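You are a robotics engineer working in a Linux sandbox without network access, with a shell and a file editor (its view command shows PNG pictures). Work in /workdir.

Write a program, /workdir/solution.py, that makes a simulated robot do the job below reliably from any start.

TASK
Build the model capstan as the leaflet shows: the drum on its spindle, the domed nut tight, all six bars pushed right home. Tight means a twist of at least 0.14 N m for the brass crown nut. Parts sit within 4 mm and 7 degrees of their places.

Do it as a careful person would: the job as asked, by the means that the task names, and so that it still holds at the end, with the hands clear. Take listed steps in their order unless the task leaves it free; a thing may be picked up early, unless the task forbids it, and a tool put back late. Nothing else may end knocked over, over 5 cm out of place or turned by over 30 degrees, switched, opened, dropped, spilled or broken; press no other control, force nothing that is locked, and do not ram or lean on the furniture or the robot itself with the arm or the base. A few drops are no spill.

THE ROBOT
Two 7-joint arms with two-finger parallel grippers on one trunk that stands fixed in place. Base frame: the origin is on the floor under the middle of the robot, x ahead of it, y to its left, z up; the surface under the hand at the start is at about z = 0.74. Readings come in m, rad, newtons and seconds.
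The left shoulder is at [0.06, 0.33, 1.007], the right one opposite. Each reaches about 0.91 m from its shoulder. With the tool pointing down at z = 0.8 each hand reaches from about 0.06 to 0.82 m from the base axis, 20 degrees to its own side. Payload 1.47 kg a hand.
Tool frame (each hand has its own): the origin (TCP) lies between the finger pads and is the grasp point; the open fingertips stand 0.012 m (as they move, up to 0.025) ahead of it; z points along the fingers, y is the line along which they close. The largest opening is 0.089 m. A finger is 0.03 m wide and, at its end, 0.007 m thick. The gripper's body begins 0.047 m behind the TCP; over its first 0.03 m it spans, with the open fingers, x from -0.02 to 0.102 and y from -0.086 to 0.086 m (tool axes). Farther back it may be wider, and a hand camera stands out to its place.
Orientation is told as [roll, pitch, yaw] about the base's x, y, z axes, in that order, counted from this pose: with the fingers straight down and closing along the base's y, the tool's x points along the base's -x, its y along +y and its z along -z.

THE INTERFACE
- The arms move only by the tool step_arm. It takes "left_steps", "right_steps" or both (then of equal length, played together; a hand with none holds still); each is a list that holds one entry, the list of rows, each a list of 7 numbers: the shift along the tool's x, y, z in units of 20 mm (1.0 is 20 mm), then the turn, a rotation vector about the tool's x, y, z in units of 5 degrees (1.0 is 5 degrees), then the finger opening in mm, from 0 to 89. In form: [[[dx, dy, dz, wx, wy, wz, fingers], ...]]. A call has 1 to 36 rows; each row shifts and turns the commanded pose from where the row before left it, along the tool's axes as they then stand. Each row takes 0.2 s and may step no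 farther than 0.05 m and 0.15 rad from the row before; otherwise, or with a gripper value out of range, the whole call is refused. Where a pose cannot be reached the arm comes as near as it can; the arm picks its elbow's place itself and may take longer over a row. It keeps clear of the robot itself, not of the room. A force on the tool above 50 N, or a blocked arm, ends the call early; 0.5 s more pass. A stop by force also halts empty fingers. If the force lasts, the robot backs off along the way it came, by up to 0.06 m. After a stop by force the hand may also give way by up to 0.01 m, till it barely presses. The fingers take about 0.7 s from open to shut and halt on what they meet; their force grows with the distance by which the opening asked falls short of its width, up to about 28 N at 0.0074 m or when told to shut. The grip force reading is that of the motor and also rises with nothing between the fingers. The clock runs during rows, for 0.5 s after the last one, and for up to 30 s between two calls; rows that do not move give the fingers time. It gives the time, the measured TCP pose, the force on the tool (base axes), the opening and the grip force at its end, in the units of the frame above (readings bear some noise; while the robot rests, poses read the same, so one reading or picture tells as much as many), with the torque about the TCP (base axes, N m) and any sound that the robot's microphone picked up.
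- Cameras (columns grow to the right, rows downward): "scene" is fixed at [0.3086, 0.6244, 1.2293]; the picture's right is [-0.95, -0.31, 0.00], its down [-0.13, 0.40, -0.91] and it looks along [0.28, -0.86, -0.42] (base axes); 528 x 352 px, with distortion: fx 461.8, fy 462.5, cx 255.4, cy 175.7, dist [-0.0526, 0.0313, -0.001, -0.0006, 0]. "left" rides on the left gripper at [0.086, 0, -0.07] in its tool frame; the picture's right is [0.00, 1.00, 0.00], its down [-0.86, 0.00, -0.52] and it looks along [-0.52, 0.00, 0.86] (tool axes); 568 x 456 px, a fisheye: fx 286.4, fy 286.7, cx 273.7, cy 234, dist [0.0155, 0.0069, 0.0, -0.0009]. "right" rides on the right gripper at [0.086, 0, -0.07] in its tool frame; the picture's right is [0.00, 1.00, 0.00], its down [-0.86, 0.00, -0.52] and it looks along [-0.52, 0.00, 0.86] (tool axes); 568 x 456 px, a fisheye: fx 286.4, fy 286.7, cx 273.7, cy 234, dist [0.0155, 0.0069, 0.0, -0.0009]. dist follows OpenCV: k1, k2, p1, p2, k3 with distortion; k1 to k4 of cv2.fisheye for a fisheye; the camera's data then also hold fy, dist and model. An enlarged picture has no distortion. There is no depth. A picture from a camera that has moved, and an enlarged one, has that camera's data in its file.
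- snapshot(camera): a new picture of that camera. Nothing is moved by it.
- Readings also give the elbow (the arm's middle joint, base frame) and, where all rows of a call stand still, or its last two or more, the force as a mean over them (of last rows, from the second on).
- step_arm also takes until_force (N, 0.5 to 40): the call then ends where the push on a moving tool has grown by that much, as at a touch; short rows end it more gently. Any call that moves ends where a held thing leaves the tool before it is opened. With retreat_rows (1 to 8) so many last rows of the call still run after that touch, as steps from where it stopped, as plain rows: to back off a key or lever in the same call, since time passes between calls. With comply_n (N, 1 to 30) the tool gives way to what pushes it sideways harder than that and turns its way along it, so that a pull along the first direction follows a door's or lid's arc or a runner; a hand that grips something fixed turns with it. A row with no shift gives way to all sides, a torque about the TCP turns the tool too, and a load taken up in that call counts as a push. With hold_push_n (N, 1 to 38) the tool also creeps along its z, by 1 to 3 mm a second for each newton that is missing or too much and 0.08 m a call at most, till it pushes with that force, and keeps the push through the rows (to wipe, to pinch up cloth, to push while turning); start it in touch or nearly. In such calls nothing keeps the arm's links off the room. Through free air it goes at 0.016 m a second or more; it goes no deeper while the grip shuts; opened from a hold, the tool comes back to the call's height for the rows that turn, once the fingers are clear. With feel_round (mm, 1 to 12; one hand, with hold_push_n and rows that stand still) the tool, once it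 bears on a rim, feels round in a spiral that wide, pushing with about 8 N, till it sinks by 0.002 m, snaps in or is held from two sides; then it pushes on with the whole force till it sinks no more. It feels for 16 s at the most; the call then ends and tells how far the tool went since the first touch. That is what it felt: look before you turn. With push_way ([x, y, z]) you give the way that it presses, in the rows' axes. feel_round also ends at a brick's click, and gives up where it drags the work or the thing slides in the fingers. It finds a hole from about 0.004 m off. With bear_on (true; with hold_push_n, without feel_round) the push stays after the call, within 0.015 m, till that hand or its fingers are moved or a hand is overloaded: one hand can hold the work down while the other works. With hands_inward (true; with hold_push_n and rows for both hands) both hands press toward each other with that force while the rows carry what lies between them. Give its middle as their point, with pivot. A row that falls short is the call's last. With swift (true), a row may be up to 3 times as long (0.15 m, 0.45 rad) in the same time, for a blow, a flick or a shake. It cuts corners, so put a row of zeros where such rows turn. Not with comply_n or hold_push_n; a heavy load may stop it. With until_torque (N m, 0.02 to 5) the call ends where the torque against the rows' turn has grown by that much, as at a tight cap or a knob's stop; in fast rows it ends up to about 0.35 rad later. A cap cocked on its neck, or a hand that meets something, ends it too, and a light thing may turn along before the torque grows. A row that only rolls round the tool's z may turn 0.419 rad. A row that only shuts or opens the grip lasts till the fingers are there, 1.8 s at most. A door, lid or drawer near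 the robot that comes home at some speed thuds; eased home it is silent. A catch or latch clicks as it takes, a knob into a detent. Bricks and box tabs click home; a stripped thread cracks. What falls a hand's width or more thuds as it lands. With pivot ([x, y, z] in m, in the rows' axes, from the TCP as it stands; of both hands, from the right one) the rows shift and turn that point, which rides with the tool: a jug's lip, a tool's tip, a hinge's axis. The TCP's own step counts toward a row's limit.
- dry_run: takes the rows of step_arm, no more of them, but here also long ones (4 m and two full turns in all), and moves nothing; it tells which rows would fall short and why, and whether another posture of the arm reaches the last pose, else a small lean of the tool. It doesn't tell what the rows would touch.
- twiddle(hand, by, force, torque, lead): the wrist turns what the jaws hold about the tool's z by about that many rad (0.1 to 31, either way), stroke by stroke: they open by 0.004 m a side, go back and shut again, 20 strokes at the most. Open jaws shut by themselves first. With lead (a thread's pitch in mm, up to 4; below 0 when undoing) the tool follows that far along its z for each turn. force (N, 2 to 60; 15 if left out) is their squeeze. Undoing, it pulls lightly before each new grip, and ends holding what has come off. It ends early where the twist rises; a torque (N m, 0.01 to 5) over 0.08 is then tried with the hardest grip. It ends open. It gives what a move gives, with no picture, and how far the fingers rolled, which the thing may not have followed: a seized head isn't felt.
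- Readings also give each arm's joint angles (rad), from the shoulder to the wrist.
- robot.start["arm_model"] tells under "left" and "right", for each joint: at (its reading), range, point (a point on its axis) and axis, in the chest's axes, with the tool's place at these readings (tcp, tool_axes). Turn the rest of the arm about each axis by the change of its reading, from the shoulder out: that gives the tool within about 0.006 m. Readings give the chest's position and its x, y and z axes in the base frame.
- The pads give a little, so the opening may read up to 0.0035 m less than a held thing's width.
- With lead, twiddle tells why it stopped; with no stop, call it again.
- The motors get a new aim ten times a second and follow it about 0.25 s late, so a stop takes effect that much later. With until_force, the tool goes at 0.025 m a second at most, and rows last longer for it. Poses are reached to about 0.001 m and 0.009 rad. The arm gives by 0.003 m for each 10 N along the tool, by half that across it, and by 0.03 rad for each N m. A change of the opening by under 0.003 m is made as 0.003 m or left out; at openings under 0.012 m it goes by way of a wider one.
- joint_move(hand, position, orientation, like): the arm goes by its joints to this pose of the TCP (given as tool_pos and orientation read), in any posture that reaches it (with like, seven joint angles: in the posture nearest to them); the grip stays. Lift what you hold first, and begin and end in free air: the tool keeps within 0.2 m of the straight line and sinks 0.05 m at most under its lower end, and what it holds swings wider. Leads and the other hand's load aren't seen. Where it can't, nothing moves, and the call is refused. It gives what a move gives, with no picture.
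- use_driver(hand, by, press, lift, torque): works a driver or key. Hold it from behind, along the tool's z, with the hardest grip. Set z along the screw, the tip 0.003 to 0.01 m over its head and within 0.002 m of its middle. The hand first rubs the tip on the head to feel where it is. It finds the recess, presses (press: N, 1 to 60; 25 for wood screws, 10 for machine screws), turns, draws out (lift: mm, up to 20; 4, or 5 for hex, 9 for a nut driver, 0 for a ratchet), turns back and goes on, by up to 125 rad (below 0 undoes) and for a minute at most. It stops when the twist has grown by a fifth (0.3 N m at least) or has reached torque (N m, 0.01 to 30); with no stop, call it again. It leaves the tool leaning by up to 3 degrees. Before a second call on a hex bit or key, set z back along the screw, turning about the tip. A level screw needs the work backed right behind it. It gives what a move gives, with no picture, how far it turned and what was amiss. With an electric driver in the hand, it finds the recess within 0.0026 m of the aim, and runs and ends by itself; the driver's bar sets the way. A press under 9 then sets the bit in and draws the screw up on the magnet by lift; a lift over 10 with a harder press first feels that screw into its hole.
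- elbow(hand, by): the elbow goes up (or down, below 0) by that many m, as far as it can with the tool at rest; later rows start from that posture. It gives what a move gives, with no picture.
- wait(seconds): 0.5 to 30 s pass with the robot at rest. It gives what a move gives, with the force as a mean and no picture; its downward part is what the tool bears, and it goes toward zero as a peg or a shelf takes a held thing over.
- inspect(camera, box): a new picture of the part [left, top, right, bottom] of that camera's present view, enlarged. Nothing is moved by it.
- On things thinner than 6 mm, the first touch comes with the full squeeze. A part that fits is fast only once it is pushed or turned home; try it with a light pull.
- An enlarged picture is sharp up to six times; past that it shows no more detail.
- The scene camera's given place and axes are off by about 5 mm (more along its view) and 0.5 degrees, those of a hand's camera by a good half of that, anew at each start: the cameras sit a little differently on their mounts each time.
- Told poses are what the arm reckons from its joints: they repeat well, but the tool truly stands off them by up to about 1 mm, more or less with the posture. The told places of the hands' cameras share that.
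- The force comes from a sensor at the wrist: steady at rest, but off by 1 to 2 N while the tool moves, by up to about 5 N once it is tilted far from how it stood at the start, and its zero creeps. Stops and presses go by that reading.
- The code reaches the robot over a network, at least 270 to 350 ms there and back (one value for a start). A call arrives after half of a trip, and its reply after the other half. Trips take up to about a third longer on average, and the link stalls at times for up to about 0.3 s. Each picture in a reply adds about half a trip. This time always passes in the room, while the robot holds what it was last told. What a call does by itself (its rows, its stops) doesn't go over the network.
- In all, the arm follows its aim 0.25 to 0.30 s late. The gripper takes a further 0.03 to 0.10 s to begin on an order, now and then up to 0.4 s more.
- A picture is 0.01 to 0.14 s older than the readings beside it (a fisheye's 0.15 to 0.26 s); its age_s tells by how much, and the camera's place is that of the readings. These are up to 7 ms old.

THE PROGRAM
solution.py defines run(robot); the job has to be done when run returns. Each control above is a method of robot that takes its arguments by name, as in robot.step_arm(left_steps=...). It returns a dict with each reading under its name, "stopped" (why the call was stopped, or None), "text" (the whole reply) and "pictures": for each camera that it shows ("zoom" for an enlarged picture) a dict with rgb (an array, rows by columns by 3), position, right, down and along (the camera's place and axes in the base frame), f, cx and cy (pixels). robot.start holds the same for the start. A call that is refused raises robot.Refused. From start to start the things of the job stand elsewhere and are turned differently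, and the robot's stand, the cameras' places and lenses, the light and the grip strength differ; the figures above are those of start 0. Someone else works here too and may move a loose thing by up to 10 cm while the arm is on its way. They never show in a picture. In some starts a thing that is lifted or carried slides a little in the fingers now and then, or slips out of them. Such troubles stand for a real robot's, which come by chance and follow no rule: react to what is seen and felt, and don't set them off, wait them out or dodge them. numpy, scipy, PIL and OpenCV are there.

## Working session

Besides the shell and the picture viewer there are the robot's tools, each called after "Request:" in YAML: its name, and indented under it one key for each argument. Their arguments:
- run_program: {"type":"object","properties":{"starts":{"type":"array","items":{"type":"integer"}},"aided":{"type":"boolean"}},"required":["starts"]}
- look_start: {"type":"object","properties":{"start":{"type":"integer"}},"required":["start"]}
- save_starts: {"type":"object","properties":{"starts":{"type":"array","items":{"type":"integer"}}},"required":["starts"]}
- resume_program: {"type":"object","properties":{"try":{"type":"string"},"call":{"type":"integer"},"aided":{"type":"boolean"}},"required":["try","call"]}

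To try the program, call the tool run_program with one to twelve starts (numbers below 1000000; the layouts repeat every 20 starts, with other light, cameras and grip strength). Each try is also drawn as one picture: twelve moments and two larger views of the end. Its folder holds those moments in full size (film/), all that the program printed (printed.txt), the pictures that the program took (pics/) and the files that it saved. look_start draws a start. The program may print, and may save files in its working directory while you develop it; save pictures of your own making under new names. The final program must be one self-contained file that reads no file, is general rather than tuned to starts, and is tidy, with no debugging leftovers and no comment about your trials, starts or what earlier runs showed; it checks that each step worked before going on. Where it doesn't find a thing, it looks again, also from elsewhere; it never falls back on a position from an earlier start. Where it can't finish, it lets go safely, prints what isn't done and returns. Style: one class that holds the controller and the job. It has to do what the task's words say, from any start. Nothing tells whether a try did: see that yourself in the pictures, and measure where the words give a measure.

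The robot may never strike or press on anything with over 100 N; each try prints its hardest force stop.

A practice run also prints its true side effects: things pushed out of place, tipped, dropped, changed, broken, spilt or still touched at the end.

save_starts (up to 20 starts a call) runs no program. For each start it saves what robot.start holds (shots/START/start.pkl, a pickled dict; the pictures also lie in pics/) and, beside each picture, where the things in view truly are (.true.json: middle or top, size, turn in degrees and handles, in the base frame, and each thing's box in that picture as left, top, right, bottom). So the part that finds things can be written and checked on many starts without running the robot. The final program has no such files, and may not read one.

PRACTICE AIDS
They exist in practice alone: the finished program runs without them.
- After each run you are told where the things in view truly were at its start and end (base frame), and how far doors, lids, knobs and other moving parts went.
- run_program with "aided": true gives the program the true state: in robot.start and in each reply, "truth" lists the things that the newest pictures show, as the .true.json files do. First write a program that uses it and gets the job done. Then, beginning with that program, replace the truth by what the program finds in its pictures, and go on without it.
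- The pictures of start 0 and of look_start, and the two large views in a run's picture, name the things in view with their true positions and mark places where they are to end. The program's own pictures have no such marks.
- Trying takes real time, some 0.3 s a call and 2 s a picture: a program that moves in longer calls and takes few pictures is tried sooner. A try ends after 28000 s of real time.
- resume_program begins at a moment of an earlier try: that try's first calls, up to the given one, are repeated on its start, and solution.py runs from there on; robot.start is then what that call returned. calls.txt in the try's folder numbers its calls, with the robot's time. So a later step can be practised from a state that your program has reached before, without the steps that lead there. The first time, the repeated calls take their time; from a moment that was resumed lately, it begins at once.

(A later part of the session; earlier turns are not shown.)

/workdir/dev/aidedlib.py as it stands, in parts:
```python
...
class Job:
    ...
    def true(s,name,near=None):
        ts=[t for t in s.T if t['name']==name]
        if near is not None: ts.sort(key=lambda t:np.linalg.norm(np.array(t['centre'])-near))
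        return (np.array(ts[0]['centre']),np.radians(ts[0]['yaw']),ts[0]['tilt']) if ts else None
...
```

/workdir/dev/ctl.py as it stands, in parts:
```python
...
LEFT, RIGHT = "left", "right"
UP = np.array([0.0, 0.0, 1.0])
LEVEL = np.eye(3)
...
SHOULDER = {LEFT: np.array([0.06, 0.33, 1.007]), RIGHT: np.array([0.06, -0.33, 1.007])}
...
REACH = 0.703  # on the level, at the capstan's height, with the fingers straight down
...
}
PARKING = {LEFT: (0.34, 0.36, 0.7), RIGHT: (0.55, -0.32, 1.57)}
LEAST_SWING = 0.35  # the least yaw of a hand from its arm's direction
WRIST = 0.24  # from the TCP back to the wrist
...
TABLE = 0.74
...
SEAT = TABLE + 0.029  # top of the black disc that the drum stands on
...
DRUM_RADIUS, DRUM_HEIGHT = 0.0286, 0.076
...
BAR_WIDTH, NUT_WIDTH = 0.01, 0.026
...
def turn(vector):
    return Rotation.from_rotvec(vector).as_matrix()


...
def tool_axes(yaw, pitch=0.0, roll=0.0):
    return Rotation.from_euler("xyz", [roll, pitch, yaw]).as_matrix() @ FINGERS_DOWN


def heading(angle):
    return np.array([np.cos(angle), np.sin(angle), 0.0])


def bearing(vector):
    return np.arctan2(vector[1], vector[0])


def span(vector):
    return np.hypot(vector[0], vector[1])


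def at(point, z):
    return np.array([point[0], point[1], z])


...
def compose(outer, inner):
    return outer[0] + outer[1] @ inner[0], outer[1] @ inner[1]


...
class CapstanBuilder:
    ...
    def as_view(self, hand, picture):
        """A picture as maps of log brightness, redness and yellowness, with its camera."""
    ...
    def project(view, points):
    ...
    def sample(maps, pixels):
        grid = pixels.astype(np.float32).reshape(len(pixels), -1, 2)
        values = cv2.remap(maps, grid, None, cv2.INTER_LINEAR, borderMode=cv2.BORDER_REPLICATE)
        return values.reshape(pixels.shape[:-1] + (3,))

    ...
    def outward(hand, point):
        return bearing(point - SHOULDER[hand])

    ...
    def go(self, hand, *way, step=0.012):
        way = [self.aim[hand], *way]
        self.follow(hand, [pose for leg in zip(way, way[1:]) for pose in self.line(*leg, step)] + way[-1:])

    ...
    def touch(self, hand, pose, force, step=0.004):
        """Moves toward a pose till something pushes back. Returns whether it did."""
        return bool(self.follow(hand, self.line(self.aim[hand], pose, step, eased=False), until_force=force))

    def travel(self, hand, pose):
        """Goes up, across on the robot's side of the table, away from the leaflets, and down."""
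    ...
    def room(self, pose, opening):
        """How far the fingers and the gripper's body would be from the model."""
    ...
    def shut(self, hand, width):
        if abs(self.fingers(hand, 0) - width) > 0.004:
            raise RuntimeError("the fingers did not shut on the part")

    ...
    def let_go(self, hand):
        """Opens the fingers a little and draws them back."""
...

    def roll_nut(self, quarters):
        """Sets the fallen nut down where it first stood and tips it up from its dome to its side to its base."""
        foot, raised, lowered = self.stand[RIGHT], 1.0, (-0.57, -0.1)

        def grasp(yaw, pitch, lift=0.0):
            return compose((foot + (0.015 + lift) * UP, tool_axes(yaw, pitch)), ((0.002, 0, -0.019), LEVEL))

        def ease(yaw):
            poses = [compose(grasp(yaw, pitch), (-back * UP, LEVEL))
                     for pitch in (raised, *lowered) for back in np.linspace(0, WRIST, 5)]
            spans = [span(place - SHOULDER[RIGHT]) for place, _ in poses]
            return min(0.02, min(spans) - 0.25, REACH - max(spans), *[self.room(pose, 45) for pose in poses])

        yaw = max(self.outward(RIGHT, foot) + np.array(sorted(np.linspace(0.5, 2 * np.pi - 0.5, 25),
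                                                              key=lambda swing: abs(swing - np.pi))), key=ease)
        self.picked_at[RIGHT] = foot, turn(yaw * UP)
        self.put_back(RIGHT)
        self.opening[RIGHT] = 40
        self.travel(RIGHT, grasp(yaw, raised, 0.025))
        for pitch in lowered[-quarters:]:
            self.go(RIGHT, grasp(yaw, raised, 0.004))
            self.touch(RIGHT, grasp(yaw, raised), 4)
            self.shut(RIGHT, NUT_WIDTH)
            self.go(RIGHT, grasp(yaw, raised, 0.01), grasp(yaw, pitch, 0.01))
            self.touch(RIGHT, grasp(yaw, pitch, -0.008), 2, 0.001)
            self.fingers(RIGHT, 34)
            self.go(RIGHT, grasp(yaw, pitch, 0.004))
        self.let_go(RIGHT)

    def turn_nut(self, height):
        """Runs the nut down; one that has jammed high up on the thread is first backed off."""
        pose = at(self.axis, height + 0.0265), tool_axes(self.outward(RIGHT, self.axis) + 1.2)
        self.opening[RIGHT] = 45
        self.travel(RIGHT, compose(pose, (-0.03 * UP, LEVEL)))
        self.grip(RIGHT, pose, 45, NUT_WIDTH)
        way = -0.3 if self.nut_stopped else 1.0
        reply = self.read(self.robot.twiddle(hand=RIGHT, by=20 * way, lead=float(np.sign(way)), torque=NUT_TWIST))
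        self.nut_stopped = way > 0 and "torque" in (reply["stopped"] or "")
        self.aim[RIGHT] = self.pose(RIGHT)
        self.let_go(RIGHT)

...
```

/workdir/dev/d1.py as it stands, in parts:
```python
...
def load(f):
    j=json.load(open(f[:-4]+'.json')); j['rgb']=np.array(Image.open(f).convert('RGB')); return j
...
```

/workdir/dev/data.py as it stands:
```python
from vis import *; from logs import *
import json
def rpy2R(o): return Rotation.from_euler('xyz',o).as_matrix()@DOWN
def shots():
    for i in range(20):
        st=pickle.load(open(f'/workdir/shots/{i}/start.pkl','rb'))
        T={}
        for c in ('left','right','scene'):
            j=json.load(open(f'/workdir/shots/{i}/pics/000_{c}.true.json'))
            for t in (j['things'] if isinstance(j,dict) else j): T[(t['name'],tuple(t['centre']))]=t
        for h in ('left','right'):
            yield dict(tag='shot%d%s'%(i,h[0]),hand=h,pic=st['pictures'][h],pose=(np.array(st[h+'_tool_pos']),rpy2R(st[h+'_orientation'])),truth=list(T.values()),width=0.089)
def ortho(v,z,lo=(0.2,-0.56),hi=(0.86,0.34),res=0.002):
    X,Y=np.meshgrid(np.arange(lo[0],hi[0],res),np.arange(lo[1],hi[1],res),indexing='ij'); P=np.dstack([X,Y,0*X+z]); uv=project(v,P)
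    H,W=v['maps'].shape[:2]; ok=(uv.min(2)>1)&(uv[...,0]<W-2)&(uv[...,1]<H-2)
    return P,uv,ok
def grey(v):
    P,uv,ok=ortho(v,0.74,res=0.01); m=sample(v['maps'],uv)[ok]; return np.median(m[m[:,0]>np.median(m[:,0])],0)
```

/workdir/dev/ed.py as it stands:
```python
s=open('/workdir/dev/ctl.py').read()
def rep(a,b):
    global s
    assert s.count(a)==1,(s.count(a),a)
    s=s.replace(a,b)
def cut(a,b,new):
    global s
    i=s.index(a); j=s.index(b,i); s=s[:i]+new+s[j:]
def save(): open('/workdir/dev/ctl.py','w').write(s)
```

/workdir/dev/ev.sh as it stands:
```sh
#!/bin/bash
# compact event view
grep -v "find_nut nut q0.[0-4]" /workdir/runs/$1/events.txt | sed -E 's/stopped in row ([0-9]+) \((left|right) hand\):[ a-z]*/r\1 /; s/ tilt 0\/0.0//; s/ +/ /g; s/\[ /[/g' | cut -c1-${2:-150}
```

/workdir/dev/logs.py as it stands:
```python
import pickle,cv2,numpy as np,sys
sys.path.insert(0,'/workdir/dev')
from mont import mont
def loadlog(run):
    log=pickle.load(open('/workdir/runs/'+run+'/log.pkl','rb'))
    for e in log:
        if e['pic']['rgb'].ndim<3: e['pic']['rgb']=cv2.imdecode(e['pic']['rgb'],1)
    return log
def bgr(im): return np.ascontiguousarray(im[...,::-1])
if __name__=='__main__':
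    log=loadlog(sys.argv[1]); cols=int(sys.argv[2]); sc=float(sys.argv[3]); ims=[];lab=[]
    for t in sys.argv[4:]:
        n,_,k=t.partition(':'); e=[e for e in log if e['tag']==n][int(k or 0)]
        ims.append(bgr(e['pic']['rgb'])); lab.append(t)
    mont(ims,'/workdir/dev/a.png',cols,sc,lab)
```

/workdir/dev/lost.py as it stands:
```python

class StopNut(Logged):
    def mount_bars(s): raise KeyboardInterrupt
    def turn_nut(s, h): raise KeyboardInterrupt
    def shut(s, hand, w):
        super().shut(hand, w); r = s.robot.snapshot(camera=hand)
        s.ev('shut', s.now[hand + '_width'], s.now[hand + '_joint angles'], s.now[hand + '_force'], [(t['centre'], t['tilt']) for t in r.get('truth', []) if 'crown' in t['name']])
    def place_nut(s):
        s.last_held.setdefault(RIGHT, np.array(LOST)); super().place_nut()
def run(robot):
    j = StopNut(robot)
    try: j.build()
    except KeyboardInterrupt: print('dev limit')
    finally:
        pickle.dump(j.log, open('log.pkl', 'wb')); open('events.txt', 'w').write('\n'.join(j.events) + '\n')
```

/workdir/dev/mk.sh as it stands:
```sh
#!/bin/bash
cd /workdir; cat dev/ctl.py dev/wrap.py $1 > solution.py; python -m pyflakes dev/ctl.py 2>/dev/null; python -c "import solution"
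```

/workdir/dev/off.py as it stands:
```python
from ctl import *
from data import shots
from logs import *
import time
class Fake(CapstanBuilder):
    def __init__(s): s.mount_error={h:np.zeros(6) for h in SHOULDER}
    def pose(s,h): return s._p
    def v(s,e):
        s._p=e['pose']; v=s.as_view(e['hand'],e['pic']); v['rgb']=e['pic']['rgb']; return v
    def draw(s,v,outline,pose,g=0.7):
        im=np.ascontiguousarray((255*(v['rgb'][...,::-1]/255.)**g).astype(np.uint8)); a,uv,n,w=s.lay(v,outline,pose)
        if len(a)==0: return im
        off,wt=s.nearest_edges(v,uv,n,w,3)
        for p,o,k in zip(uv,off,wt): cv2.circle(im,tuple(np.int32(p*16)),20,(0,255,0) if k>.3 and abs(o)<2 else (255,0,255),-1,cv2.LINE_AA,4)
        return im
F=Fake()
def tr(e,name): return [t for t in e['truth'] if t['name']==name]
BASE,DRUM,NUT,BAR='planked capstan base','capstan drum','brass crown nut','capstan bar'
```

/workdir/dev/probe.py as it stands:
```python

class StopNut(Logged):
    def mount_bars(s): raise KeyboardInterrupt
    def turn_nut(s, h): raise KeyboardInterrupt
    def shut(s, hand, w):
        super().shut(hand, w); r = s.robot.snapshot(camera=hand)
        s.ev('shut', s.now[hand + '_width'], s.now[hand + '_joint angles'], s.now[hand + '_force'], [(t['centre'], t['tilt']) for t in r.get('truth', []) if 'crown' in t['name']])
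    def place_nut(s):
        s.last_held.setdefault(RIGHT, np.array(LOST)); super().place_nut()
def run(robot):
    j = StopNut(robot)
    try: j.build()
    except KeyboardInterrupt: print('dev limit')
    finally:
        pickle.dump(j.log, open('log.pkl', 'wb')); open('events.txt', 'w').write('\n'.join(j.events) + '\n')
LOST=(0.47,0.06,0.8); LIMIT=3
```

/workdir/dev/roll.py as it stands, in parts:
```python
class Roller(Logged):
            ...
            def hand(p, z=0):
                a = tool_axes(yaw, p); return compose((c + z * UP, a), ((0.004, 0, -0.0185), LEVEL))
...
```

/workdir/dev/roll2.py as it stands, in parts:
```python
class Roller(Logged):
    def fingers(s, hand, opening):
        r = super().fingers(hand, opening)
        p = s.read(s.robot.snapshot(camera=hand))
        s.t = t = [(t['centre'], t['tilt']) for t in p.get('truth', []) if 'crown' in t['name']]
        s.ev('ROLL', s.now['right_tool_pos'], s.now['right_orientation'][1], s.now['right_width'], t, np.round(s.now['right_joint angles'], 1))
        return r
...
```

```bash
cd /workdir; dev/ev.sh 058_start302 230 | grep -v "touch r\|straddle"
```

```text
 111.6 STAND (0.474, 0.059)
 124.9 ROLL [0.456, 0.052, 0.7674] 0.004 0.0257 [([0.456, 0.052, 0.749], 180)] [0.4 0.6 0.4 1.9 -0.3 0.7 2.1]
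 142.2 ROLL [0.4751, 0.0586, 0.7672] 0.003 0.0415 [([0.475, 0.059, 0.748], 180)] [0.1 0.8 0.8 1.8 -0.7 0.9 -0.9]
 153.8 > touch the right forearm leant on something, up to 9 N [0.4822, 0.0465, 0.7678] [0.2, -0.6, -0.8]
 155.4 > fingers the right forearm leant on something, up to 9 N [0.4802, 0.0477, 0.7669] [0.4, -0.7, -0.9]
 155.4 ROLL [0.4802, 0.0477, 0.7669] 0.996 0.0257 [([0.473, 0.06, 0.749], 180)] [-0.5 1.3 1.1 1.8 -0.1 0.7 -1.7]
 160.8 > go the right forearm leant on something, up to 5 N [0.4688, 0.0703, 0.7797] [-0.4, 0.5, -0.3]
 165.8 ROLL [0.4683, 0.0704, 0.7697] -0.573 0.0341 [([0.48, 0.056, 0.753], 90)] [0.7 0.8 0.4 1.5 -0.8 1.3 -0.7]
 175.3 ROLL [0.4817, 0.046, 0.7671] 0.998 0.0257 [([0.477, 0.054, 0.753], 89)] [-0.5 1.3 1.1 1.8 -0.1 0.7 -1.7]
 185.8 ROLL [0.4721, 0.0626, 0.7691] -0.098 0.0336 [([0.475, 0.057, 0.748], 0)] [0.3 0.7 0.6 1.8 -0.6 0.9 -0.9]
 192.7 ROLL [0.471, 0.0647, 0.8997] -0.099 0.0797 [([0.475, 0.057, 0.748], 0)] [0.3 0.5 0.7 1.7 -0.4 1.1 -1. ]
 205.4 UNWOUND right [0.258, 0.506, 0.663, 1.663, -0.435, 1.147, -1.018]
 205.4 STAND (0.49, -0.1)
 221.0 ROLL [0.4758, 0.057, 0.7676] -0.002 0.0257 [([0.475, 0.057, 0.749], 0)] [0.5 0.6 0.3 1.8 -0.2 0.7 2.1]
 232.3 ROLL [0.4902, -0.1, 0.7676] -0.002 0.042 [([0.49, -0.1, 0.748], 0)] [0.2 0.4 0.3 2.2 -0.2 0.6 1.4]
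 245.5 ROLL [0.48, -0.0896, 0.767] 0.998 0.0257 [([0.489, -0.1, 0.749], 0)] [0.7 0.6 0.3 2. -1.3 1.3 2.6]
 256.0 ROLL [0.4981, -0.1092, 0.7694] -0.573 0.0341 [([0.484, -0.098, 0.753], 90)] [-0.4 0.7 0.8 1.9 0. 0.9 1.1]
 265.4 ROLL [0.4799, -0.0886, 0.7673] 0.996 0.0257 [([0.486, -0.096, 0.753], 89)] [0.7 0.6 0.2 2. -1.2 1.2 2.6]
 276.4 ROLL [0.4923, -0.1028, 0.7671] -0.103 0.0343 [([0.49, -0.1, 0.748], 180)] [-0.1 0.5 0.5 2.1 -0.2 0.6 1.4]
 283.3 ROLL [0.4948, -0.1058, 0.8999] -0.101 0.0804 [([0.49, -0.1, 0.748], 180)] [-0.2 0.2 0.6 2. -0. 1. 1.3]
 289.8 UNWOUND right [-0.166, 0.194, 0.632, 2.046, -0.019, 0.965, 1.302]
 289.8 STAND (0.4, -0.19)
 304.3 ROLL [0.4899, -0.1003, 0.768] 0.003 0.0257 [([0.49, -0.1, 0.749], 180)] [0.3 0.4 0.2 2.2 -0.2 0.6 2. ]
 320.7 ROLL [0.3999, -0.1895, 0.7677] 0.004 0.0415 [([0.4, -0.189, 0.748], 180)] [0.3 0.1 0.1 2.6 -0. 0.4 -0.9]
 334.1 ROLL [0.3959, -0.2038, 0.7676] 0.998 0.0257 [([0.4, -0.189, 0.748], 180)] [0.8 0.4 -0.9 2.7 1.7 1.2 -2.9]
 344.7 ROLL [0.4033, -0.1784, 0.7695] -0.571 0.0341 [([0.398, -0.196, 0.753], 90)] [1.4 0.5 -0.8 2.2 0. 1. -0.7]
 354.1 ROLL [0.396, -0.2042, 0.7668] 1.0 0.0257 [([0.398, -0.197, 0.753], 90)] [0.7 0.3 -0.8 2.7 1.7 1.2 -2.9]
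 365.1 ROLL [0.4013, -0.1859, 0.7669] -0.103 0.0336 [([0.399, -0.193, 0.748], 0)] [1.1 0.2 -0.6 2.6 0. 0.5 -0.8]
 372.1 ROLL [0.4021, -0.1838, 0.8998] -0.101 0.0797 [([0.399, -0.193, 0.748], 0)] [1.1 -0.2 -0.6 2.4 -0.2 1. -0.7]
 382.1 UNWOUND right [1.063, -0.229, -0.6, 2.429, -0.244, 0.984, -0.653]
 382.1 STAND (0.6, -0.16)
 396.6 ROLL [0.399, -0.193, 0.7674] 0.002 0.0257 [([0.399, -0.193, 0.749], 0)] [0.1 0.1 0.3 2.6 -0.1 0.4 2. ]
 409.3 ROLL [0.5992, -0.1636, 0.7669] 0.0 0.0413 [([0.599, -0.161, 0.748], 0)] [0.2 0.6 0.1 1.8 -0.1 0.7 1. ]
 422.4 ROLL [0.5879, -0.1514, 0.7672] 0.999 0.0257 [([0.6, -0.159, 0.749], 1)] [0.6 0.6 -0. 2.1 -1.6 0.9 2.6]
 433.1 ROLL [0.6104, -0.1669, 0.7697] -0.567 0.0336 [([0.596, -0.156, 0.753], 90)] [-0.2 1. 0.5 1.2 -0.1 1.4 0.8]
 442.5 ROLL [0.5878, -0.1518, 0.767] 0.995 0.0252 [([0.595, -0.157, 0.753], 90)] [0.8 0.6 -0.2 2.1 -1.6 0.8 2.6]
 453.2 ROLL [0.6038, -0.1621, 0.767] -0.101 0.0343 [([0.6, -0.16, 0.748], 180)] [-0. 0.7 0.4 1.7 -0.2 0.8 1. ]
 460.2 ROLL [0.6055, -0.1634, 0.9002] -0.103 0.0799 [([0.6, -0.16, 0.748], 180)] [-0.1 0.5 0.4 1.6 -0.1 1.1 0.9]
 460.2 STAND (0.56, 0.11)
 477.1 ROLL [0.6003, -0.1601, 0.7677] -0.002 0.0259 [([0.6, -0.16, 0.749], 179)] [0.2 0.6 0.1 1.8 -0.1 0.7 2.7]
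 492.3 ROLL [0.5611, 0.1104, 0.7678] 0.002 0.0415 [([0.56, 0.111, 0.748], 180)] [0.5 1. 0.4 1.2 -0.4 1. 1.5]
 505.4 ROLL [0.548, 0.1187, 0.7675] 1.0 0.0259 [([0.56, 0.11, 0.749], 179)] [1. 1. -0. 1.3 -1.1 1.2 2.2]
 515.9 ROLL [0.5704, 0.1037, 0.7699] -0.567 0.0341 [([0.552, 0.111, 0.753], 90)] [0.3 1.3 0.6 0.7 -0.1 1.5 1.2]
 525.4 ROLL [0.5471, 0.1183, 0.7671] 1.0 0.0257 [([0.554, 0.113, 0.753], 90)] [1.1 1. -0.1 1.3 -1. 1.2 2.2]
 536.1 ROLL [0.563, 0.1078, 0.7684] -0.105 0.0341 [([0.558, 0.111, 0.748], 0)] [0.4 1. 0.4 1.2 -0.3 1. 1.4]
 543.0 ROLL [0.5652, 0.1069, 0.8997] -0.098 0.0799 [([0.558, 0.111, 0.748], 0)] [0.4 0.9 0.4 1. -0.2 1.3 1.4]
 543.0 STAND (0.42, -0.03)
 553.3 ROLL [0.5583, 0.1114, 0.767] 0.002 0.0259 [([0.558, 0.111, 0.749], 0)] [0.5 0.9 0.3 1.3 -0.3 1. 2.1]
 568.5 ROLL [0.4195, -0.0296, 0.7665] 0.0 0.0415 [([0.419, -0.029, 0.748], 0)] [0.1 0.4 0.6 2.2 -0.4 0.6 -0.1]
 581.7 ROLL [0.4136, -0.0437, 0.767] 0.998 0.0259 [([0.42, -0.029, 0.749], 0)] [0.1 0.3 0.4 2.6 2.4 0.7 -3. ]
 592.3 ROLL [0.4247, -0.0193, 0.7701] -0.569 0.0336 [([0.416, -0.035, 0.753], 90)] [0.9 0.7 -0.2 1.6 -0.1 1.4 -0.3]
 598.3 > go the right forearm leant on something, up to 37 N / hardest press of base, trunk or arm so far: 36 N / stops so far: 1 / r17 (forearm on something outside); the commanded pose is now [0.4158, -0.0434, 0.7729] [0.8, -1.0
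 598.3 PROBLEM r17 (forearm on something outside); the commanded pose is now the measured one ['roll_nut', 'go', 'follow'] [0.4158, -0.0434, 0.7729] [0.024, 0.864, -1.975] [-0.784, 1.246, 1.306, 2.69, 0.538, -0.695, -1.808] 
 601.7 > go the right forearm leant on something, up to 13 N / hardest press of base, trunk or arm so far: 36 N / stops so far: 1 [0.4069, -0.0635, 0.899] [0.8, -0.8, -0.3]
 610.3 > go hardest press of base, trunk or arm so far: 36 N / stops so far: 1 [0.5511, -0.3198, 0.9976] [-0.7, 0.1, -0.5]
 611.4 > go hardest press of base, trunk or arm so far: 36 N / stops so far: 1 [0.551, -0.3198, 0.9977] [-0.8, 0.1, -0.6]
 615.2 > unwind hardest press of base, trunk or arm so far: 36 N / stops so far: 1 [0.5497, -0.3202, 1.0002] [-0.4, 0.1, -0.5]
 615.2 UNWOUND right [-1.248, 0.735, 1.922, 2.77, 0.967, -0.25, -1.698]
 616.8 > fingers hardest press of base, trunk or arm so far: 36 N / stops so far: 1 [0.5496, -0.3201, 1.0001] [-0.5, 0.2, -0.4]
 616.8 ROLL [0.5496, -0.3201, 1.0001] 0.0 0.0799 [([0.417, -0.036, 0.753], 90)] [-0.2 0. 0.2 1.9 -0. 1.2 1.6]
```

View /workdir/runs/058_start302/film.png

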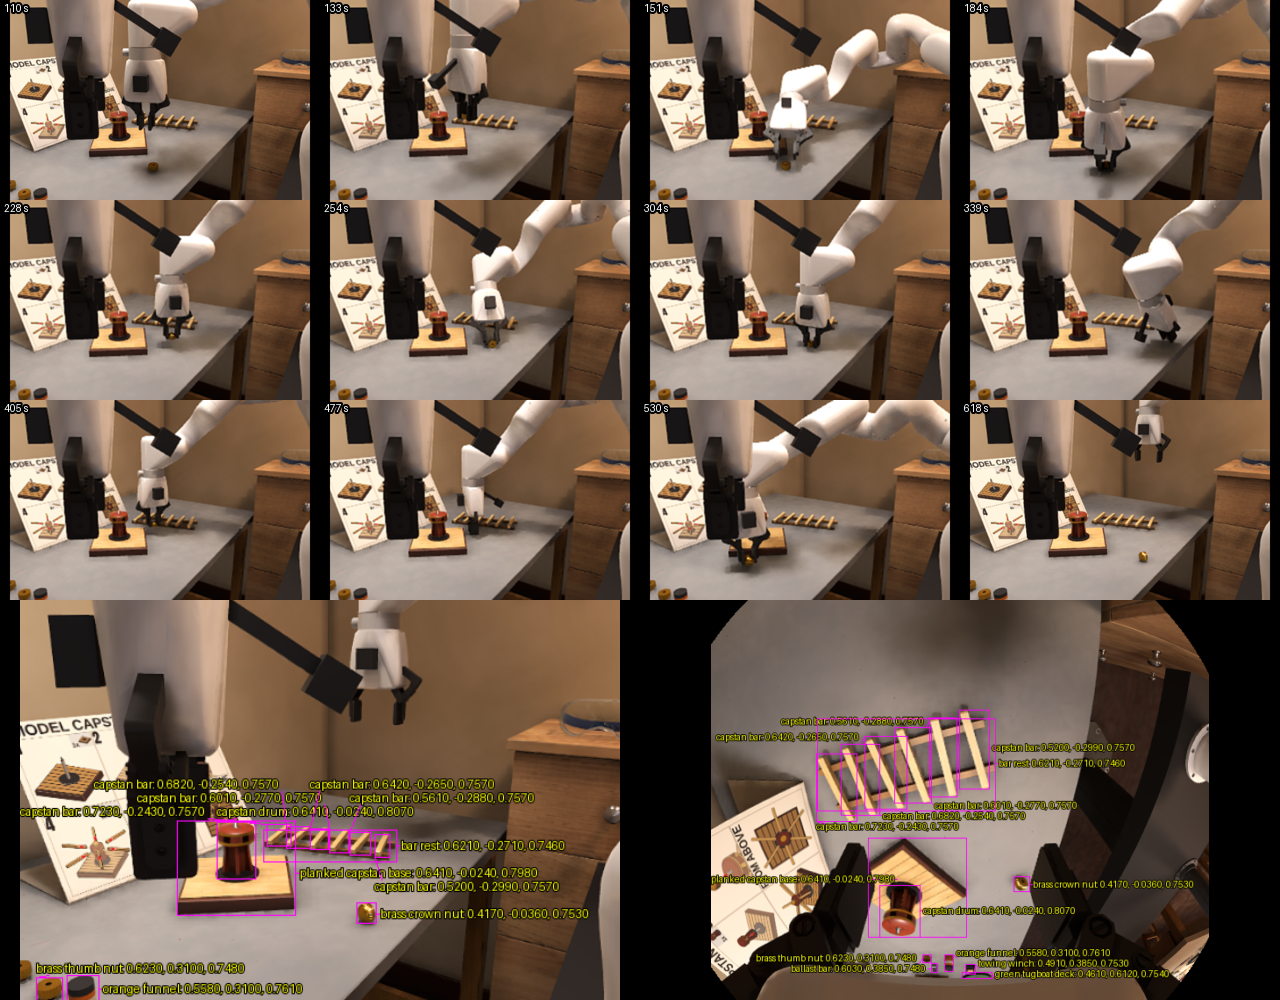

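```bash
cd /workdir; grep -l "leant\|on something" runs/*/events.txt; python - <<'E'
import sys,glob; sys.path.insert(0,'dev')
import pickle,numpy as np
for f in sorted(glob.glob('runs/051_*/log.pkl')):
    L=pickle.load(open(f,'rb')); E=np.array([e['elbow'] for e in L if e['hand']=='right']); print(f[5:18],E.min(0),E.max(0))
E
```

```text
runs/058_start302/events.txt
051_start300/ [ 0.0271 -0.3269  1.115 ] [ 0.3358 -0.2101  1.2991]
051_start301/ [ 0.0319 -0.3269  1.139 ] [ 0.3071 -0.155   1.2973]
051_start302/ [-0.025  -0.3309  1.1891] [ 0.286  -0.213   1.3031]
051_start303/ [ 0.0241 -0.327   1.2428] [ 0.2241 -0.1969  1.304 ]
051_start304/ [ 0.077 -0.333  1.212] [ 0.2708 -0.198   1.3008]
051_start305/ [-0.0187 -0.3341  1.2339] [ 0.2159 -0.1609  1.3041]
051_start306/ [ 0.0049 -0.3279  1.207 ] [ 0.2673 -0.1752  1.3008]
051_start307/ [ 0.052  -0.4977  1.2049] [ 0.279  -0.1669  1.2971]
051_start308/ [ 0.0569 -0.3271  1.174 ] [ 0.3029 -0.1651  1.2971]
051_start309/ [ 0.0561 -0.4941  1.1101] [ 0.3341 -0.1531  1.2971]
```

```bash
cd /workdir/dev; python - <<'E'
from ed import *
cut('    def roll_nut(self, quarters):','    def turn_nut(','''    def roll_nut(self, quarters):
        """Sets the fallen nut down about where it first stood and tips it from its dome to its side to its base.

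        The wrist leans only to the left or back; on the right, the elbow would sink toward the furniture.
        """
        stand, raised, lowered = self.stand[RIGHT], 1.0, (-0.57, -0.1)

        def grasp(site, pitch, lift=0.0):
            return compose(site, compose(((0.015 + lift) * UP, tool_axes(0, pitch)), ((0.002, 0, -0.019), LEVEL)))

        def ease(site):
            poses = [compose(grasp(site, pitch), (-back * UP, LEVEL))
                     for pitch in (raised, *lowered) for back in np.linspace(0, WRIST, 5)]
            return min(min(0.015, self.room(pose, 45), pose[0][0] - 0.22, REACH - span(pose[0] - SHOULDER[RIGHT]))
                       for pose in poses)

        feet = [stand + shift * heading(bearing(stand - self.axis)) for shift in (0, 0.02, 0.04)]
        site = max([(foot, turn((self.outward(RIGHT, foot) + swing) * UP))
                    for foot in feet for swing in (1.7, 2.0, 1.4, 2.3, 1.1, 2.6, 0.8)], key=ease)
        self.picked_at[RIGHT] = site
        self.put_back(RIGHT)
        self.opening[RIGHT] = 40
        self.travel(RIGHT, grasp(site, raised, 0.025))
        for pitch in lowered[-quarters:]:
            self.go(RIGHT, grasp(site, raised, 0.004))
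            self.touch(RIGHT, grasp(site, raised), 4)
            self.shut(RIGHT, NUT_WIDTH)
            self.go(RIGHT, grasp(site, raised, 0.01), grasp(site, pitch, 0.01))
            self.touch(RIGHT, grasp(site, pitch, -0.008), 2, 0.001)
            self.fingers(RIGHT, 34)
            self.go(RIGHT, grasp(site, pitch, 0.004))
        self.let_go(RIGHT)

''')
save()
E
cat > n5.py <<'E'
from off import *
import json,glob
class Stop(Exception): pass
class G(Fake):
    def put_back(s,h): raise Stop
for s in range(20):
    T={}
    for f in glob.glob('/workdir/shots/%d/pics/*.true.json'%s):
        d=json.load(open(f)); d=d if isinstance(d,list) else d.get('things',d)
        for t in d: T[t['name']]=t
    g=G(); g.axis=at(T[BASE]['centre'],SEAT); g.planks=np.radians(T[BASE]['yaw']); g.radius=DRUM_RADIUS; g.picked_at={}; g.stand={RIGHT:at(T[NUT]['centre'],TABLE)}
    try: g.roll_nut(2)
    except Stop: pass
    site=g.picked_at[RIGHT]
    P=[compose(compose(site, compose((0.015*UP, tool_axes(0,p)), ((0.002,0,-0.019),LEVEL))),(-b*UP,LEVEL)) for p in (1,-0.57) for b in np.linspace(0,WRIST,5)]
    print(s,site[0][:2].round(3),'shift %.2f'%span(site[0]-g.stand[RIGHT]),'swing %.1f'%((bearing(site[1][:,0])-g.outward(RIGHT,site[0]))%6.283),'room %.3f'%min(g.room(p,45) for p in P),'wrist',P[4][0][:2].round(2),'span %.2f %.2f'%(span(P[4][0]-SHOULDER[RIGHT]),span(P[9][0]-SHOULDER[RIGHT])))
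E
python n5.py; sed -i 's/^STANDS=.*/STANDS=[(0.474,0.059),(0.42,-0.03),(0.38,-0.2),(0.6,-0.16),(0.49,-0.1),(0.5,0.02)]/; s/np.round(s.now\[.right_joint angles.\], 1))/np.round(s.now["right_joint angles"], 1), s.now["right_elbow"])/' roll2.py; cd ..; dev/mk.sh dev/roll2.py
```

```text
0 [ 0.502 -0.221] shift 0.04 swing 2.6 room 0.015 wrist [ 0.29 -0.16] span 0.29 0.58
1 [ 0.487 -0.093] shift 0.00 swing 1.4 room 0.035 wrist [0.42 0.11] span 0.57 0.48
2 [0.438 0.077] shift 0.04 swing 2.6 room 0.026 wrist [0.23 0.02] span 0.39 0.68
3 [ 0.366 -0.088] shift 0.02 swing 1.4 room 0.015 wrist [0.26 0.1 ] span 0.48 0.39
4 [ 0.435 -0.154] shift 0.00 swing 1.7 room 0.020 wrist [0.32 0.03] span 0.44 0.45
5 [ 0.295 -0.192] shift 0.00 swing 1.1 room 0.034 wrist [0.28 0.02] span 0.42 0.24
6 [ 0.445 -0.098] shift 0.00 swing 1.7 room 0.017 wrist [0.31 0.07] span 0.47 0.49
7 [ 0.4   -0.038] shift 0.02 swing 1.4 room 0.023 wrist [0.29 0.15] span 0.53 0.45
8 [ 0.423 -0.132] shift 0.00 swing 1.7 room 0.036 wrist [0.3  0.04] span 0.44 0.45
9 [ 0.525 -0.064] shift 0.04 swing 1.7 room 0.020 wrist [0.39 0.11] span 0.55 0.57
10 [ 0.301 -0.11 ] shift 0.00 swing 1.1 room 0.023 wrist [0.24 0.1 ] span 0.47 0.29
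11 [ 0.372 -0.211] shift 0.00 swing 1.7 room 0.019 wrist [ 0.27 -0.02] span 0.37 0.38
12 [ 0.436 -0.085] shift 0.00 swing 0.8 room 0.015 wrist [0.48 0.13] span 0.62 0.36
13 [ 0.493 -0.099] shift 0.00 swing 1.7 room 0.055 wrist [0.37 0.08] span 0.51 0.53
14 [ 0.349 -0.088] shift 0.04 swing 1.1 room 0.025 wrist [0.3  0.12] span 0.51 0.34
15 [ 0.349 -0.048] shift 0.00 swing 1.1 room 0.020 wrist [0.28 0.16] span 0.54 0.36
16 [0.414 0.048] shift 0.00 swing 1.7 room 0.031 wrist [0.24 0.17] span 0.54 0.55
17 [ 0.44  -0.096] shift 0.00 swing 1.7 room 0.020 wrist [0.3  0.07] span 0.47 0.49
18 [0.344 0.079] shift 0.04 swing 0.8 room 0.014 wrist [0.3  0.29] span 0.67 0.41
19 [0.449 0.03 ] shift 0.00 swing 1.7 room 0.052 wrist [0.28 0.17] span 0.55 0.57
```

Request:
resume_program:
  try: "051_start302"
  call: 59
  aided: true

```text
start 302: the program ran to its end; ended at 560 s after 201 calls; force stops 0; side effects: none; picture: runs/059_start302/film.png
truly, at the start (base frame, m): planked capstan base middle [0.64, -0.025, 0.798], turned -141.0 degrees; capstan drum middle [0.672, 0.155, 0.778], turned -60.0 degrees; capstan bar middle [0.52, -0.299, 0.757], turned -73.0 degrees; capstan bar middle [0.561, -0.288, 0.757], turned -78.0 degrees; capstan bar middle [0.601, -0.277, 0.757], turned -74.0 degrees; capstan bar middle [0.642, -0.265, 0.757], turned -72.0 degrees; capstan bar middle [0.682, -0.254, 0.757], turned -77.0 degrees; capstan bar middle [0.723, -0.243, 0.757], turned -75.0 degrees; brass crown nut middle [0.474, 0.059, 0.748], turned 148.0 degrees; safety goggles middle [0.2, -0.65, 0.987], turned 180.0 degrees; bar rest middle [0.621, -0.271, 0.746], turned -75.0 degrees
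truly, at the end (base frame, m): planked capstan base middle [0.64, -0.025, 0.798], turned -141.0 degrees; capstan drum middle [0.639, -0.025, 0.807], turned -78.0 degrees; capstan bar middle [0.52, -0.299, 0.757], turned -73.0 degrees; capstan bar middle [0.561, -0.288, 0.757], turned -78.0 degrees; capstan bar middle [0.604, -0.283, 0.757], turned -69.0 degrees; capstan bar middle [0.642, -0.265, 0.757], turned -72.0 degrees; capstan bar middle [0.682, -0.254, 0.757], turned -77.0 degrees; capstan bar middle [0.723, -0.243, 0.757], turned -75.0 degrees; brass crown nut middle [0.48, 0.027, 0.748], turned 68.0 degrees; towing winch middle [0.491, 0.385, 0.753], turned -96.0 degrees; orange funnel middle [0.558, 0.31, 0.761], turned -90.0 degrees; ballast bar middle [0.553, 0.385, 0.748], turned -93.0 degrees; brass thumb nut middle [0.623, 0.31, 0.748], turned 90.0 degrees; bar rest middle [0.622, -0.271, 0.746], turned -75.0 degrees; ballast bar middle [0.603, 0.385, 0.748], turned -87.0 degrees; green tugboat deck middle [0.461, 0.612, 0.754], turned -90.0 degrees
```

```bash
cd /workdir; dev/ev.sh 059_start302 230 | grep -v "touch r\|straddle" | grep -v "0.04[12][0-9]* \[\|0.0[78][0-9]* \[\|] -*0.00*[0-9] 0.025" | sed 's/ROLL \[[^]]*\]//'
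```

```text
 111.6 STAND (0.474, 0.059)
 150.4  0.998 0.0257 [([0.437, 0.077, 0.749], 180)] [0.6 0.5 0.4 2.3 -2.2 0.9 2.6] [0.2042, -0.21, 1.2379]
 161.0  -0.568 0.0341 [([0.428, 0.079, 0.753], 90)] [0.3 1.2 0.7 1. -0.4 1.6 0.7] [0.3158, -0.201, 1.0858]
 170.4  0.997 0.0259 [([0.43, 0.074, 0.753], 90)] [0.7 0.5 0.3 2.3 -2.2 0.8 2.6] [0.1909, -0.2018, 1.2419]
 181.4  -0.103 0.0336 [([0.436, 0.077, 0.748], 0)] [0.2 0.7 0.7 1.7 -0.5 0.9 0.8] [0.2749, -0.2431, 1.1931]
 197.2 UNWOUND right [0.19, 0.55, 0.754, 1.639, -0.328, 1.189, 0.737]
 197.2 STAND (0.42, -0.03)
 237.2  0.999 0.0257 [([0.42, -0.03, 0.749], 0)] [0.7 0.7 0.4 2. -1.2 1.4 2.7] [0.2071, -0.1679, 1.2092]
 247.9  -0.572 0.0341 [([0.414, -0.026, 0.753], 90)] [-0.4 0.8 0.9 2.1 -0.1 0.8 1.2] [0.2812, -0.3809, 1.2]
 257.3  0.999 0.0257 [([0.414, -0.026, 0.753], 90)] [0.8 0.6 0.3 2. -1.2 1.4 2.7] [0.1951, -0.1618, 1.212]
 268.1  -0.099 0.0348 [([0.418, -0.029, 0.748], 180)] [-0. 0.4 0.7 2.2 -0.3 0.6 1.6] [0.2229, -0.3, 1.2541]
 282.1 UNWOUND right [-0.134, 0.133, 0.794, 2.129, 0.007, 0.939, 1.401]
 282.1 STAND (0.38, -0.2)
 300.2 > go r7 ; the commanded pose is now the measured one [0.3391, 0.3593, 1.0] [0.0, 0.3, -0.3]
 300.2 PROBLEM the part slipped out of the fingers ['roll_nut', 'put_back', 'travel', 'go', 'follow'] [0.4179, -0.0292, 0.8875] [-0.005, -0.002, 1.92] [0.143, 0.103, 0.565, 2.18, -0.072, 0.869, 1.974] 
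 301.9  -0.002 0.0161 [([0.417, -0.03, 0.748], 180)] [0.1 0.1 0.6 2.2 -0.1 0.9 2. ] [0.1301, -0.291, 1.2941]
 310.8 UNWOUND right [0.14, 0.054, 0.565, 2.138, -0.033, 0.956, 1.946]
 312.5 STAND (0.6, -0.16)
 328.4  0.0 0.0257 [([0.416, -0.03, 0.749], 179)] [0.2 0.4 0.5 2.2 -0.3 0.6 2.1] [0.202, -0.2728, 1.262]
 354.8  0.995 0.0257 [([0.588, -0.199, 0.748], 180)] [0.4 0.5 0.1 2.2 -1.7 0.9 2.6] [0.2361, -0.25, 1.2339]
 365.5  -0.571 0.0336 [([0.583, -0.194, 0.753], 90)] [-0.3 1. 0.6 1.3 -0.1 1.4 0.8] [0.3239, -0.3881, 1.131]
 374.9  0.997 0.0257 [([0.582, -0.195, 0.753], 90)] [0.5 0.5 0.1 2.2 -1.7 0.9 2.6] [0.2299, -0.2391, 1.234]
 385.8  -0.103 0.0336 [([0.587, -0.198, 0.748], 0)] [-0.2 0.6 0.5 1.8 -0.3 0.8 1. ] [0.273, -0.3519, 1.2141]
 398.7 UNWOUND right [-0.26, 0.428, 0.546, 1.733, -0.159, 1.108, 0.925]
 398.7 STAND (0.49, -0.1)
 437.6  1.0 0.0257 [([0.471, -0.109, 0.749], 0)] [0.7 0.6 0.3 2. -1.1 1.3 2.7] [0.218, -0.1859, 1.2141]
 448.1  -0.572 0.0336 [([0.469, -0.103, 0.753], 90)] [-0.5 0.6 0.8 2.1 0.1 0.8 1.1] [0.259, -0.3921, 1.2202]
 457.6  1.002 0.0252 [([0.468, -0.104, 0.753], 90)] [0.7 0.6 0.2 2. -1.1 1.3 2.7] [0.2111, -0.18, 1.2159]
 468.7  -0.098 0.0343 [([0.471, -0.109, 0.748], 180)] [-0.1 0.4 0.5 2.2 -0.2 0.6 1.5] [0.2171, -0.314, 1.2591]
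 481.9 UNWOUND right [-0.129, 0.108, 0.583, 2.133, 0.044, 0.939, 1.374]
 481.9 STAND (0.5, 0.02)
 520.7  1.002 0.0257 [([0.481, 0.026, 0.748], 180)] [1. 1.2 0.1 0.9 -0.7 1.8 2.5] [0.2219, -0.086, 1.0609]
 531.3  -0.565 0.0341 [([0.48, 0.033, 0.753], 90)] [-0.3 0.7 0.9 2.1 0.1 0.4 1.7] [0.2851, -0.354, 1.201]
 540.7  0.997 0.0257 [([0.478, 0.033, 0.753], 90)] [1. 1.2 0. 0.9 -0.7 1.8 2.5] [0.2159, -0.0839, 1.0659]
 551.9  -0.108 0.0336 [([0.48, 0.027, 0.748], 0)] [0.3 0.6 0.4 2. -0.2 0.6 2.1] [0.245, -0.256, 1.2279]
```

```bash
cd /workdir/dev; python - <<'E'
from off import *
import json,glob,pickle
for s in (0,2,3,7,9,14,18):
    st=pickle.load(open('/workdir/shots/%d/start.pkl'%s,'rb'))
    F._p=(np.array(st['left_tool_pos']),tool_axes(st['left_orientation'][2])); v=F.as_view(LEFT,st['pictures']['left'])
    xs=np.arange(0.15,0.5,0.01); y=st['left_tool_pos'][1]-0.08
    P=np.array([(x,y,TABLE) for x in xs]); l=F.sample(v['maps'],F.project(v,P))[:,0]
    print(s,'edge at x=%.2f'%xs[np.argmax(np.diff(l))])
E
```

```text
0 edge at x=0.30
2 edge at x=0.35
3 edge at x=0.30
7 edge at x=0.30
9 edge at x=0.39
14 edge at x=0.46
18 edge at x=0.25
```

```bash
cd /workdir; tail -2 runs/058_start302/calls.txt; cp dev/lost.py dev/probe.py; echo "LOST=(0.45,0.02,0.8); LIMIT=3" >> dev/probe.py; dev/mk.sh dev/probe.py
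```

```text
273 616.8 s step_arm
274 617.2 s snapshot
```

Request:
resume_program:
  try: "051_start302"
  call: 59
  aided: true

```text
start 302: the program ran to its end; ended at 252 s after 79 calls; force stops 0; side effects: none; picture: runs/060_start302/film.png
truly, at the start (base frame, m): planked capstan base middle [0.64, -0.025, 0.798], turned -141.0 degrees; capstan drum middle [0.672, 0.155, 0.778], turned -60.0 degrees; capstan bar middle [0.52, -0.299, 0.757], turned -73.0 degrees; capstan bar middle [0.561, -0.288, 0.757], turned -78.0 degrees; capstan bar middle [0.601, -0.277, 0.757], turned -74.0 degrees; capstan bar middle [0.642, -0.265, 0.757], turned -72.0 degrees; capstan bar middle [0.682, -0.254, 0.757], turned -77.0 degrees; capstan bar middle [0.723, -0.243, 0.757], turned -75.0 degrees; brass crown nut middle [0.474, 0.059, 0.748], turned 148.0 degrees; safety goggles middle [0.2, -0.65, 0.987], turned 180.0 degrees; bar rest middle [0.621, -0.271, 0.746], turned -75.0 degrees
truly, at the end (base frame, m): planked capstan base middle [0.64, -0.025, 0.798], turned -141.0 degrees; capstan drum middle [0.639, -0.025, 0.807], turned -78.0 degrees; capstan bar middle [0.52, -0.299, 0.757], turned -73.0 degrees; capstan bar middle [0.561, -0.288, 0.757], turned -78.0 degrees; capstan bar middle [0.601, -0.277, 0.757], turned -74.0 degrees; capstan bar middle [0.642, -0.265, 0.757], turned -72.0 degrees; capstan bar middle [0.682, -0.254, 0.757], turned -77.0 degrees; capstan bar middle [0.723, -0.243, 0.757], turned -75.0 degrees; brass crown nut middle [0.458, 0.079, 0.753], turned 107.0 degrees; towing winch middle [0.491, 0.385, 0.753], turned -96.0 degrees; orange funnel middle [0.558, 0.31, 0.761], turned -90.0 degrees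; ballast bar middle [0.553, 0.385, 0.748], turned -93.0 degrees; brass thumb nut middle [0.623, 0.31, 0.748], turned 90.0 degrees; ballast bar middle [0.603, 0.385, 0.748], turned -87.0 degrees; green tugboat deck middle [0.461, 0.612, 0.754], turned -90.0 degrees; brass thumb nut middle [0.685, 0.31, 0.748], turned 90.0 degrees
nut tight: the right hand did not get where it was sent
nut tight: the right hand did not get where it was sent
letting go: the right hand did not get where it was sent
letting go: the right hand did not get where it was sent
nut tight: the part slipped out of the fingers
dev limit
```

```bash
cd /workdir; dev/ev.sh 060_start302 330 | grep -v "fit_fallen_nut nut q0.[56]" | tail -32
```

```text
 187.6 #18 nut_height dome q0.00 [0.6388 -0.0252 0.849 ] err [118.2 -208.1 -109.7] tilt 180/0.0 
 187.6 #22 find_nut nut q0.61 [0.6223 0.3175 0.7392] err [-223.9 -232.1 0.8] tilt 180/0.0 
 187.6 shine 0.18
 187.6 #23 find_nut nut q0.62 [0.6853 0.3169 0.739 ] err [-216. -294.6 0.8] tilt 180/0.0 
 187.6 shine 0.20
 187.6 #24 find_nut nut q0.75 [0.4146 0.0703 0.7441] err [-2.7 3.1 -4.1] tilt 180/0.0 
 187.6 shine 0.16
 187.6 #24 fit_fallen_nut nut q0.70 [0.4105 0.073 0.74 ] err [-5.9 6.9 0. ] tilt 180/0.0 
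 187.6 #24 fit_fallen_nut underside q0.84 [0.4162 0.0689 0.757 ] 
 187.6 #24 fit_fallen_nut nut q0.70 [0.4215 0.0652 0.7534] err [3.2 -3.1 -13.4] tilt 180/90.0 
 197.0 #25 close_up nut q0.39 [0.4157 0.0723 0.74 ] err [-4.9 0.1 -0. ] tilt 180/0.0 
 197.0 #25 fit_fallen_nut underside q0.63 [0.4178 0.0679 0.7571] 
 197.0 straddle [0.418 0.068 0.767] swing 1.22 room 49.5
 203.7 shut 0.0259 [0.52, 0.539, 0.335, 1.963, -0.274, 0.686, 2.105] [0.0, 0.4, -0.6] [([0.418, 0.068, 0.749], 179)]
 211.5 > touch r9 [0.4201, 0.0672, 0.7668] [0.0, 0.5, -0.5]
 220.0 > go right hand out of reach, approached as far as the arm can: row 12 (row 12: the arm would meet the other arm; s [0.4136, 0.0812, 0.8998] [-0.4, 0.7, 0.7]
 220.0 PROBLEM the right hand did not get where it was sent ['mount_nut', 'place_nut', 'place_nut', 'roll_nut', 'travel', 'go', 'follow'] [0.4136, 0.0812, 0.8998] [-0.005, 0.881, 1.927] [1.025, 0.826, 0.185, 1.168, -0.709, 1.852, 2.461] 
 221.1 > go right hand out of reach, approached as far as the arm can: row 1 (row 1: the arm would meet the other arm; sho [0.4137, 0.081, 0.8998] [-0.5, 0.7, 0.6]
 222.2 > go right hand out of reach, approached as far as the arm can: row 1 (row 1: the arm would meet the other arm; sho [0.4137, 0.0811, 0.8998] [-0.6, 0.7, 0.6]
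 226.5 #26 sight_base capstan q0.86 [0.6388 -0.0252 0.7691] err [0.1 1.3 -0. ] 
 226.5 #27 nut_height dome q0.00 [0.6388 -0.0252 0.8619] err [116.3 -205.9 -123.8] tilt 180/0.0 
 226.5 #30 find_nut nut q0.60 [0.6223 0.3175 0.7391] err [-2.256e+02 -2.298e+02 2.000e-01] tilt 180/0.0 
 226.5 #31 find_nut nut q0.69 [0.4157 0.0694 0.7438] err [-2.9 4. -3.8] tilt 180/0.0 
 226.5 shine 0.18
 226.5 #31 fit_fallen_nut nut q0.75 [0.4125 0.0729 0.74 ] err [-6.7 6.7 0.1] tilt 180/0.0 
 226.5 #31 fit_fallen_nut underside q0.85 [0.4177 0.0681 0.757 ] 
 234.7 #32 close_up nut q0.43 [0.4166 0.0709 0.74 ] err [-5. 1.1 0. ] tilt 180/0.0 
 234.7 #32 fit_fallen_nut underside q0.64 [0.4193 0.067 0.757 ] 
 234.7 straddle [0.419 0.067 0.767] swing 1.22 room 49.5
 245.4 shut 0.0257 [0.51, 0.541, 0.344, 1.963, -0.283, 0.686, 2.117] [-0.1, 0.0, -0.3] [([0.419, 0.067, 0.749], 179)]
 248.1 > go heard: thud / r7 ; the commanded pose is now the measured one [0.3403, 0.3579, 1.0002] [0.0, 0.2, -0.3]
 248.1 PROBLEM the part slipped out of the fingers ['mount_nut', 'place_nut', 'place_nut', 'roll_nut', 'put_back', 'travel', 'go', 'follow'] [0.4193, 0.0671, 0.8947] [0.002, 0.003, 2.054] [0.471, 0.314, 0.403, 1.883, -0.15, 0.976, 2.028] 
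```

```bash
cd /workdir/dev; python - <<'E'
from ed import *
rep('''            return min(min(0.015, self.room(pose, 45), pose[0][0] - 0.22, REACH - span(pose[0] - SHOULDER[RIGHT]))
                       for pose in poses)
''','''            return min(min(0.015, self.room(pose, 45), REACH - span(pose[0] - SHOULDER[RIGHT]),
                           pose[0][0] - 0.2, span(pose[0] - PARKING[LEFT]) - 0.19) for pose in poses)
''')
rep('''        def ease(site):
            poses''','''        def ease(site):
            """The hand's margin to the model, the arm's reach, the trunk and the other hand."""
            poses''')
rep("(1.7, 2.0, 1.4, 2.3, 1.1, 2.6, 0.8)], key=ease)","(1.7, 2.0, 1.4, 2.3, 1.1, 2.6, 0.8, 2.9)], key=ease)")
rep("PARKING = {LEFT: (0.34, 0.36, 0.7)","PARKING = {LEFT: (0.36, 0.42, 0.9)")
save()
E
python n5.py | awk '{printf "%s; ", $0} NR%2==0 {print ""}'; cd ..; dev/mk.sh dev/probe.py
```

```text
0 [ 0.502 -0.221] shift 0.04 swing 2.9 room 0.023 wrist [ 0.29 -0.22] span 0.25 0.59; 1 [ 0.487 -0.093] shift 0.00 swing 1.4 room 0.035 wrist [0.42 0.11] span 0.57 0.48; 
2 [0.438 0.077] shift 0.04 swing 2.6 room 0.026 wrist [0.23 0.02] span 0.39 0.68; 3 [ 0.366 -0.088] shift 0.02 swing 1.4 room 0.015 wrist [0.26 0.1 ] span 0.48 0.39; 
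4 [ 0.435 -0.154] shift 0.00 swing 1.7 room 0.020 wrist [0.32 0.03] span 0.44 0.45; 5 [ 0.295 -0.192] shift 0.00 swing 1.4 room 0.046 wrist [0.22 0.01] span 0.38 0.28; 
6 [ 0.445 -0.098] shift 0.00 swing 1.7 room 0.017 wrist [0.31 0.07] span 0.47 0.49; 7 [ 0.4   -0.038] shift 0.02 swing 1.4 room 0.023 wrist [0.29 0.15] span 0.53 0.45; 
8 [ 0.423 -0.132] shift 0.00 swing 1.7 room 0.036 wrist [0.3  0.04] span 0.44 0.45; 9 [ 0.525 -0.064] shift 0.04 swing 1.7 room 0.020 wrist [0.39 0.11] span 0.55 0.57; 
10 [ 0.301 -0.11 ] shift 0.00 swing 1.1 room 0.023 wrist [0.24 0.1 ] span 0.47 0.29; 11 [ 0.372 -0.211] shift 0.00 swing 1.7 room 0.019 wrist [ 0.27 -0.02] span 0.37 0.38; 
12 [ 0.436 -0.085] shift 0.00 swing 0.8 room 0.015 wrist [0.48 0.13] span 0.62 0.36; 13 [ 0.493 -0.099] shift 0.00 swing 1.7 room 0.055 wrist [0.37 0.08] span 0.51 0.53; 
14 [ 0.349 -0.088] shift 0.04 swing 1.1 room 0.025 wrist [0.3  0.12] span 0.51 0.34; 15 [ 0.349 -0.048] shift 0.00 swing 1.4 room 0.020 wrist [0.23 0.13] span 0.49 0.40; 
16 [0.414 0.048] shift 0.00 swing 1.7 room 0.031 wrist [0.24 0.17] span 0.54 0.55; 17 [ 0.44  -0.096] shift 0.00 swing 1.7 room 0.020 wrist [0.3  0.07] span 0.47 0.49; 
18 [0.381 0.064] shift 0.00 swing 2.9 room 0.019 wrist [ 0.21 -0.07] span 0.30 0.65; 19 [0.449 0.03 ] shift 0.00 swing 1.7 room 0.052 wrist [0.28 0.17] span 0.55 0.57; 
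```

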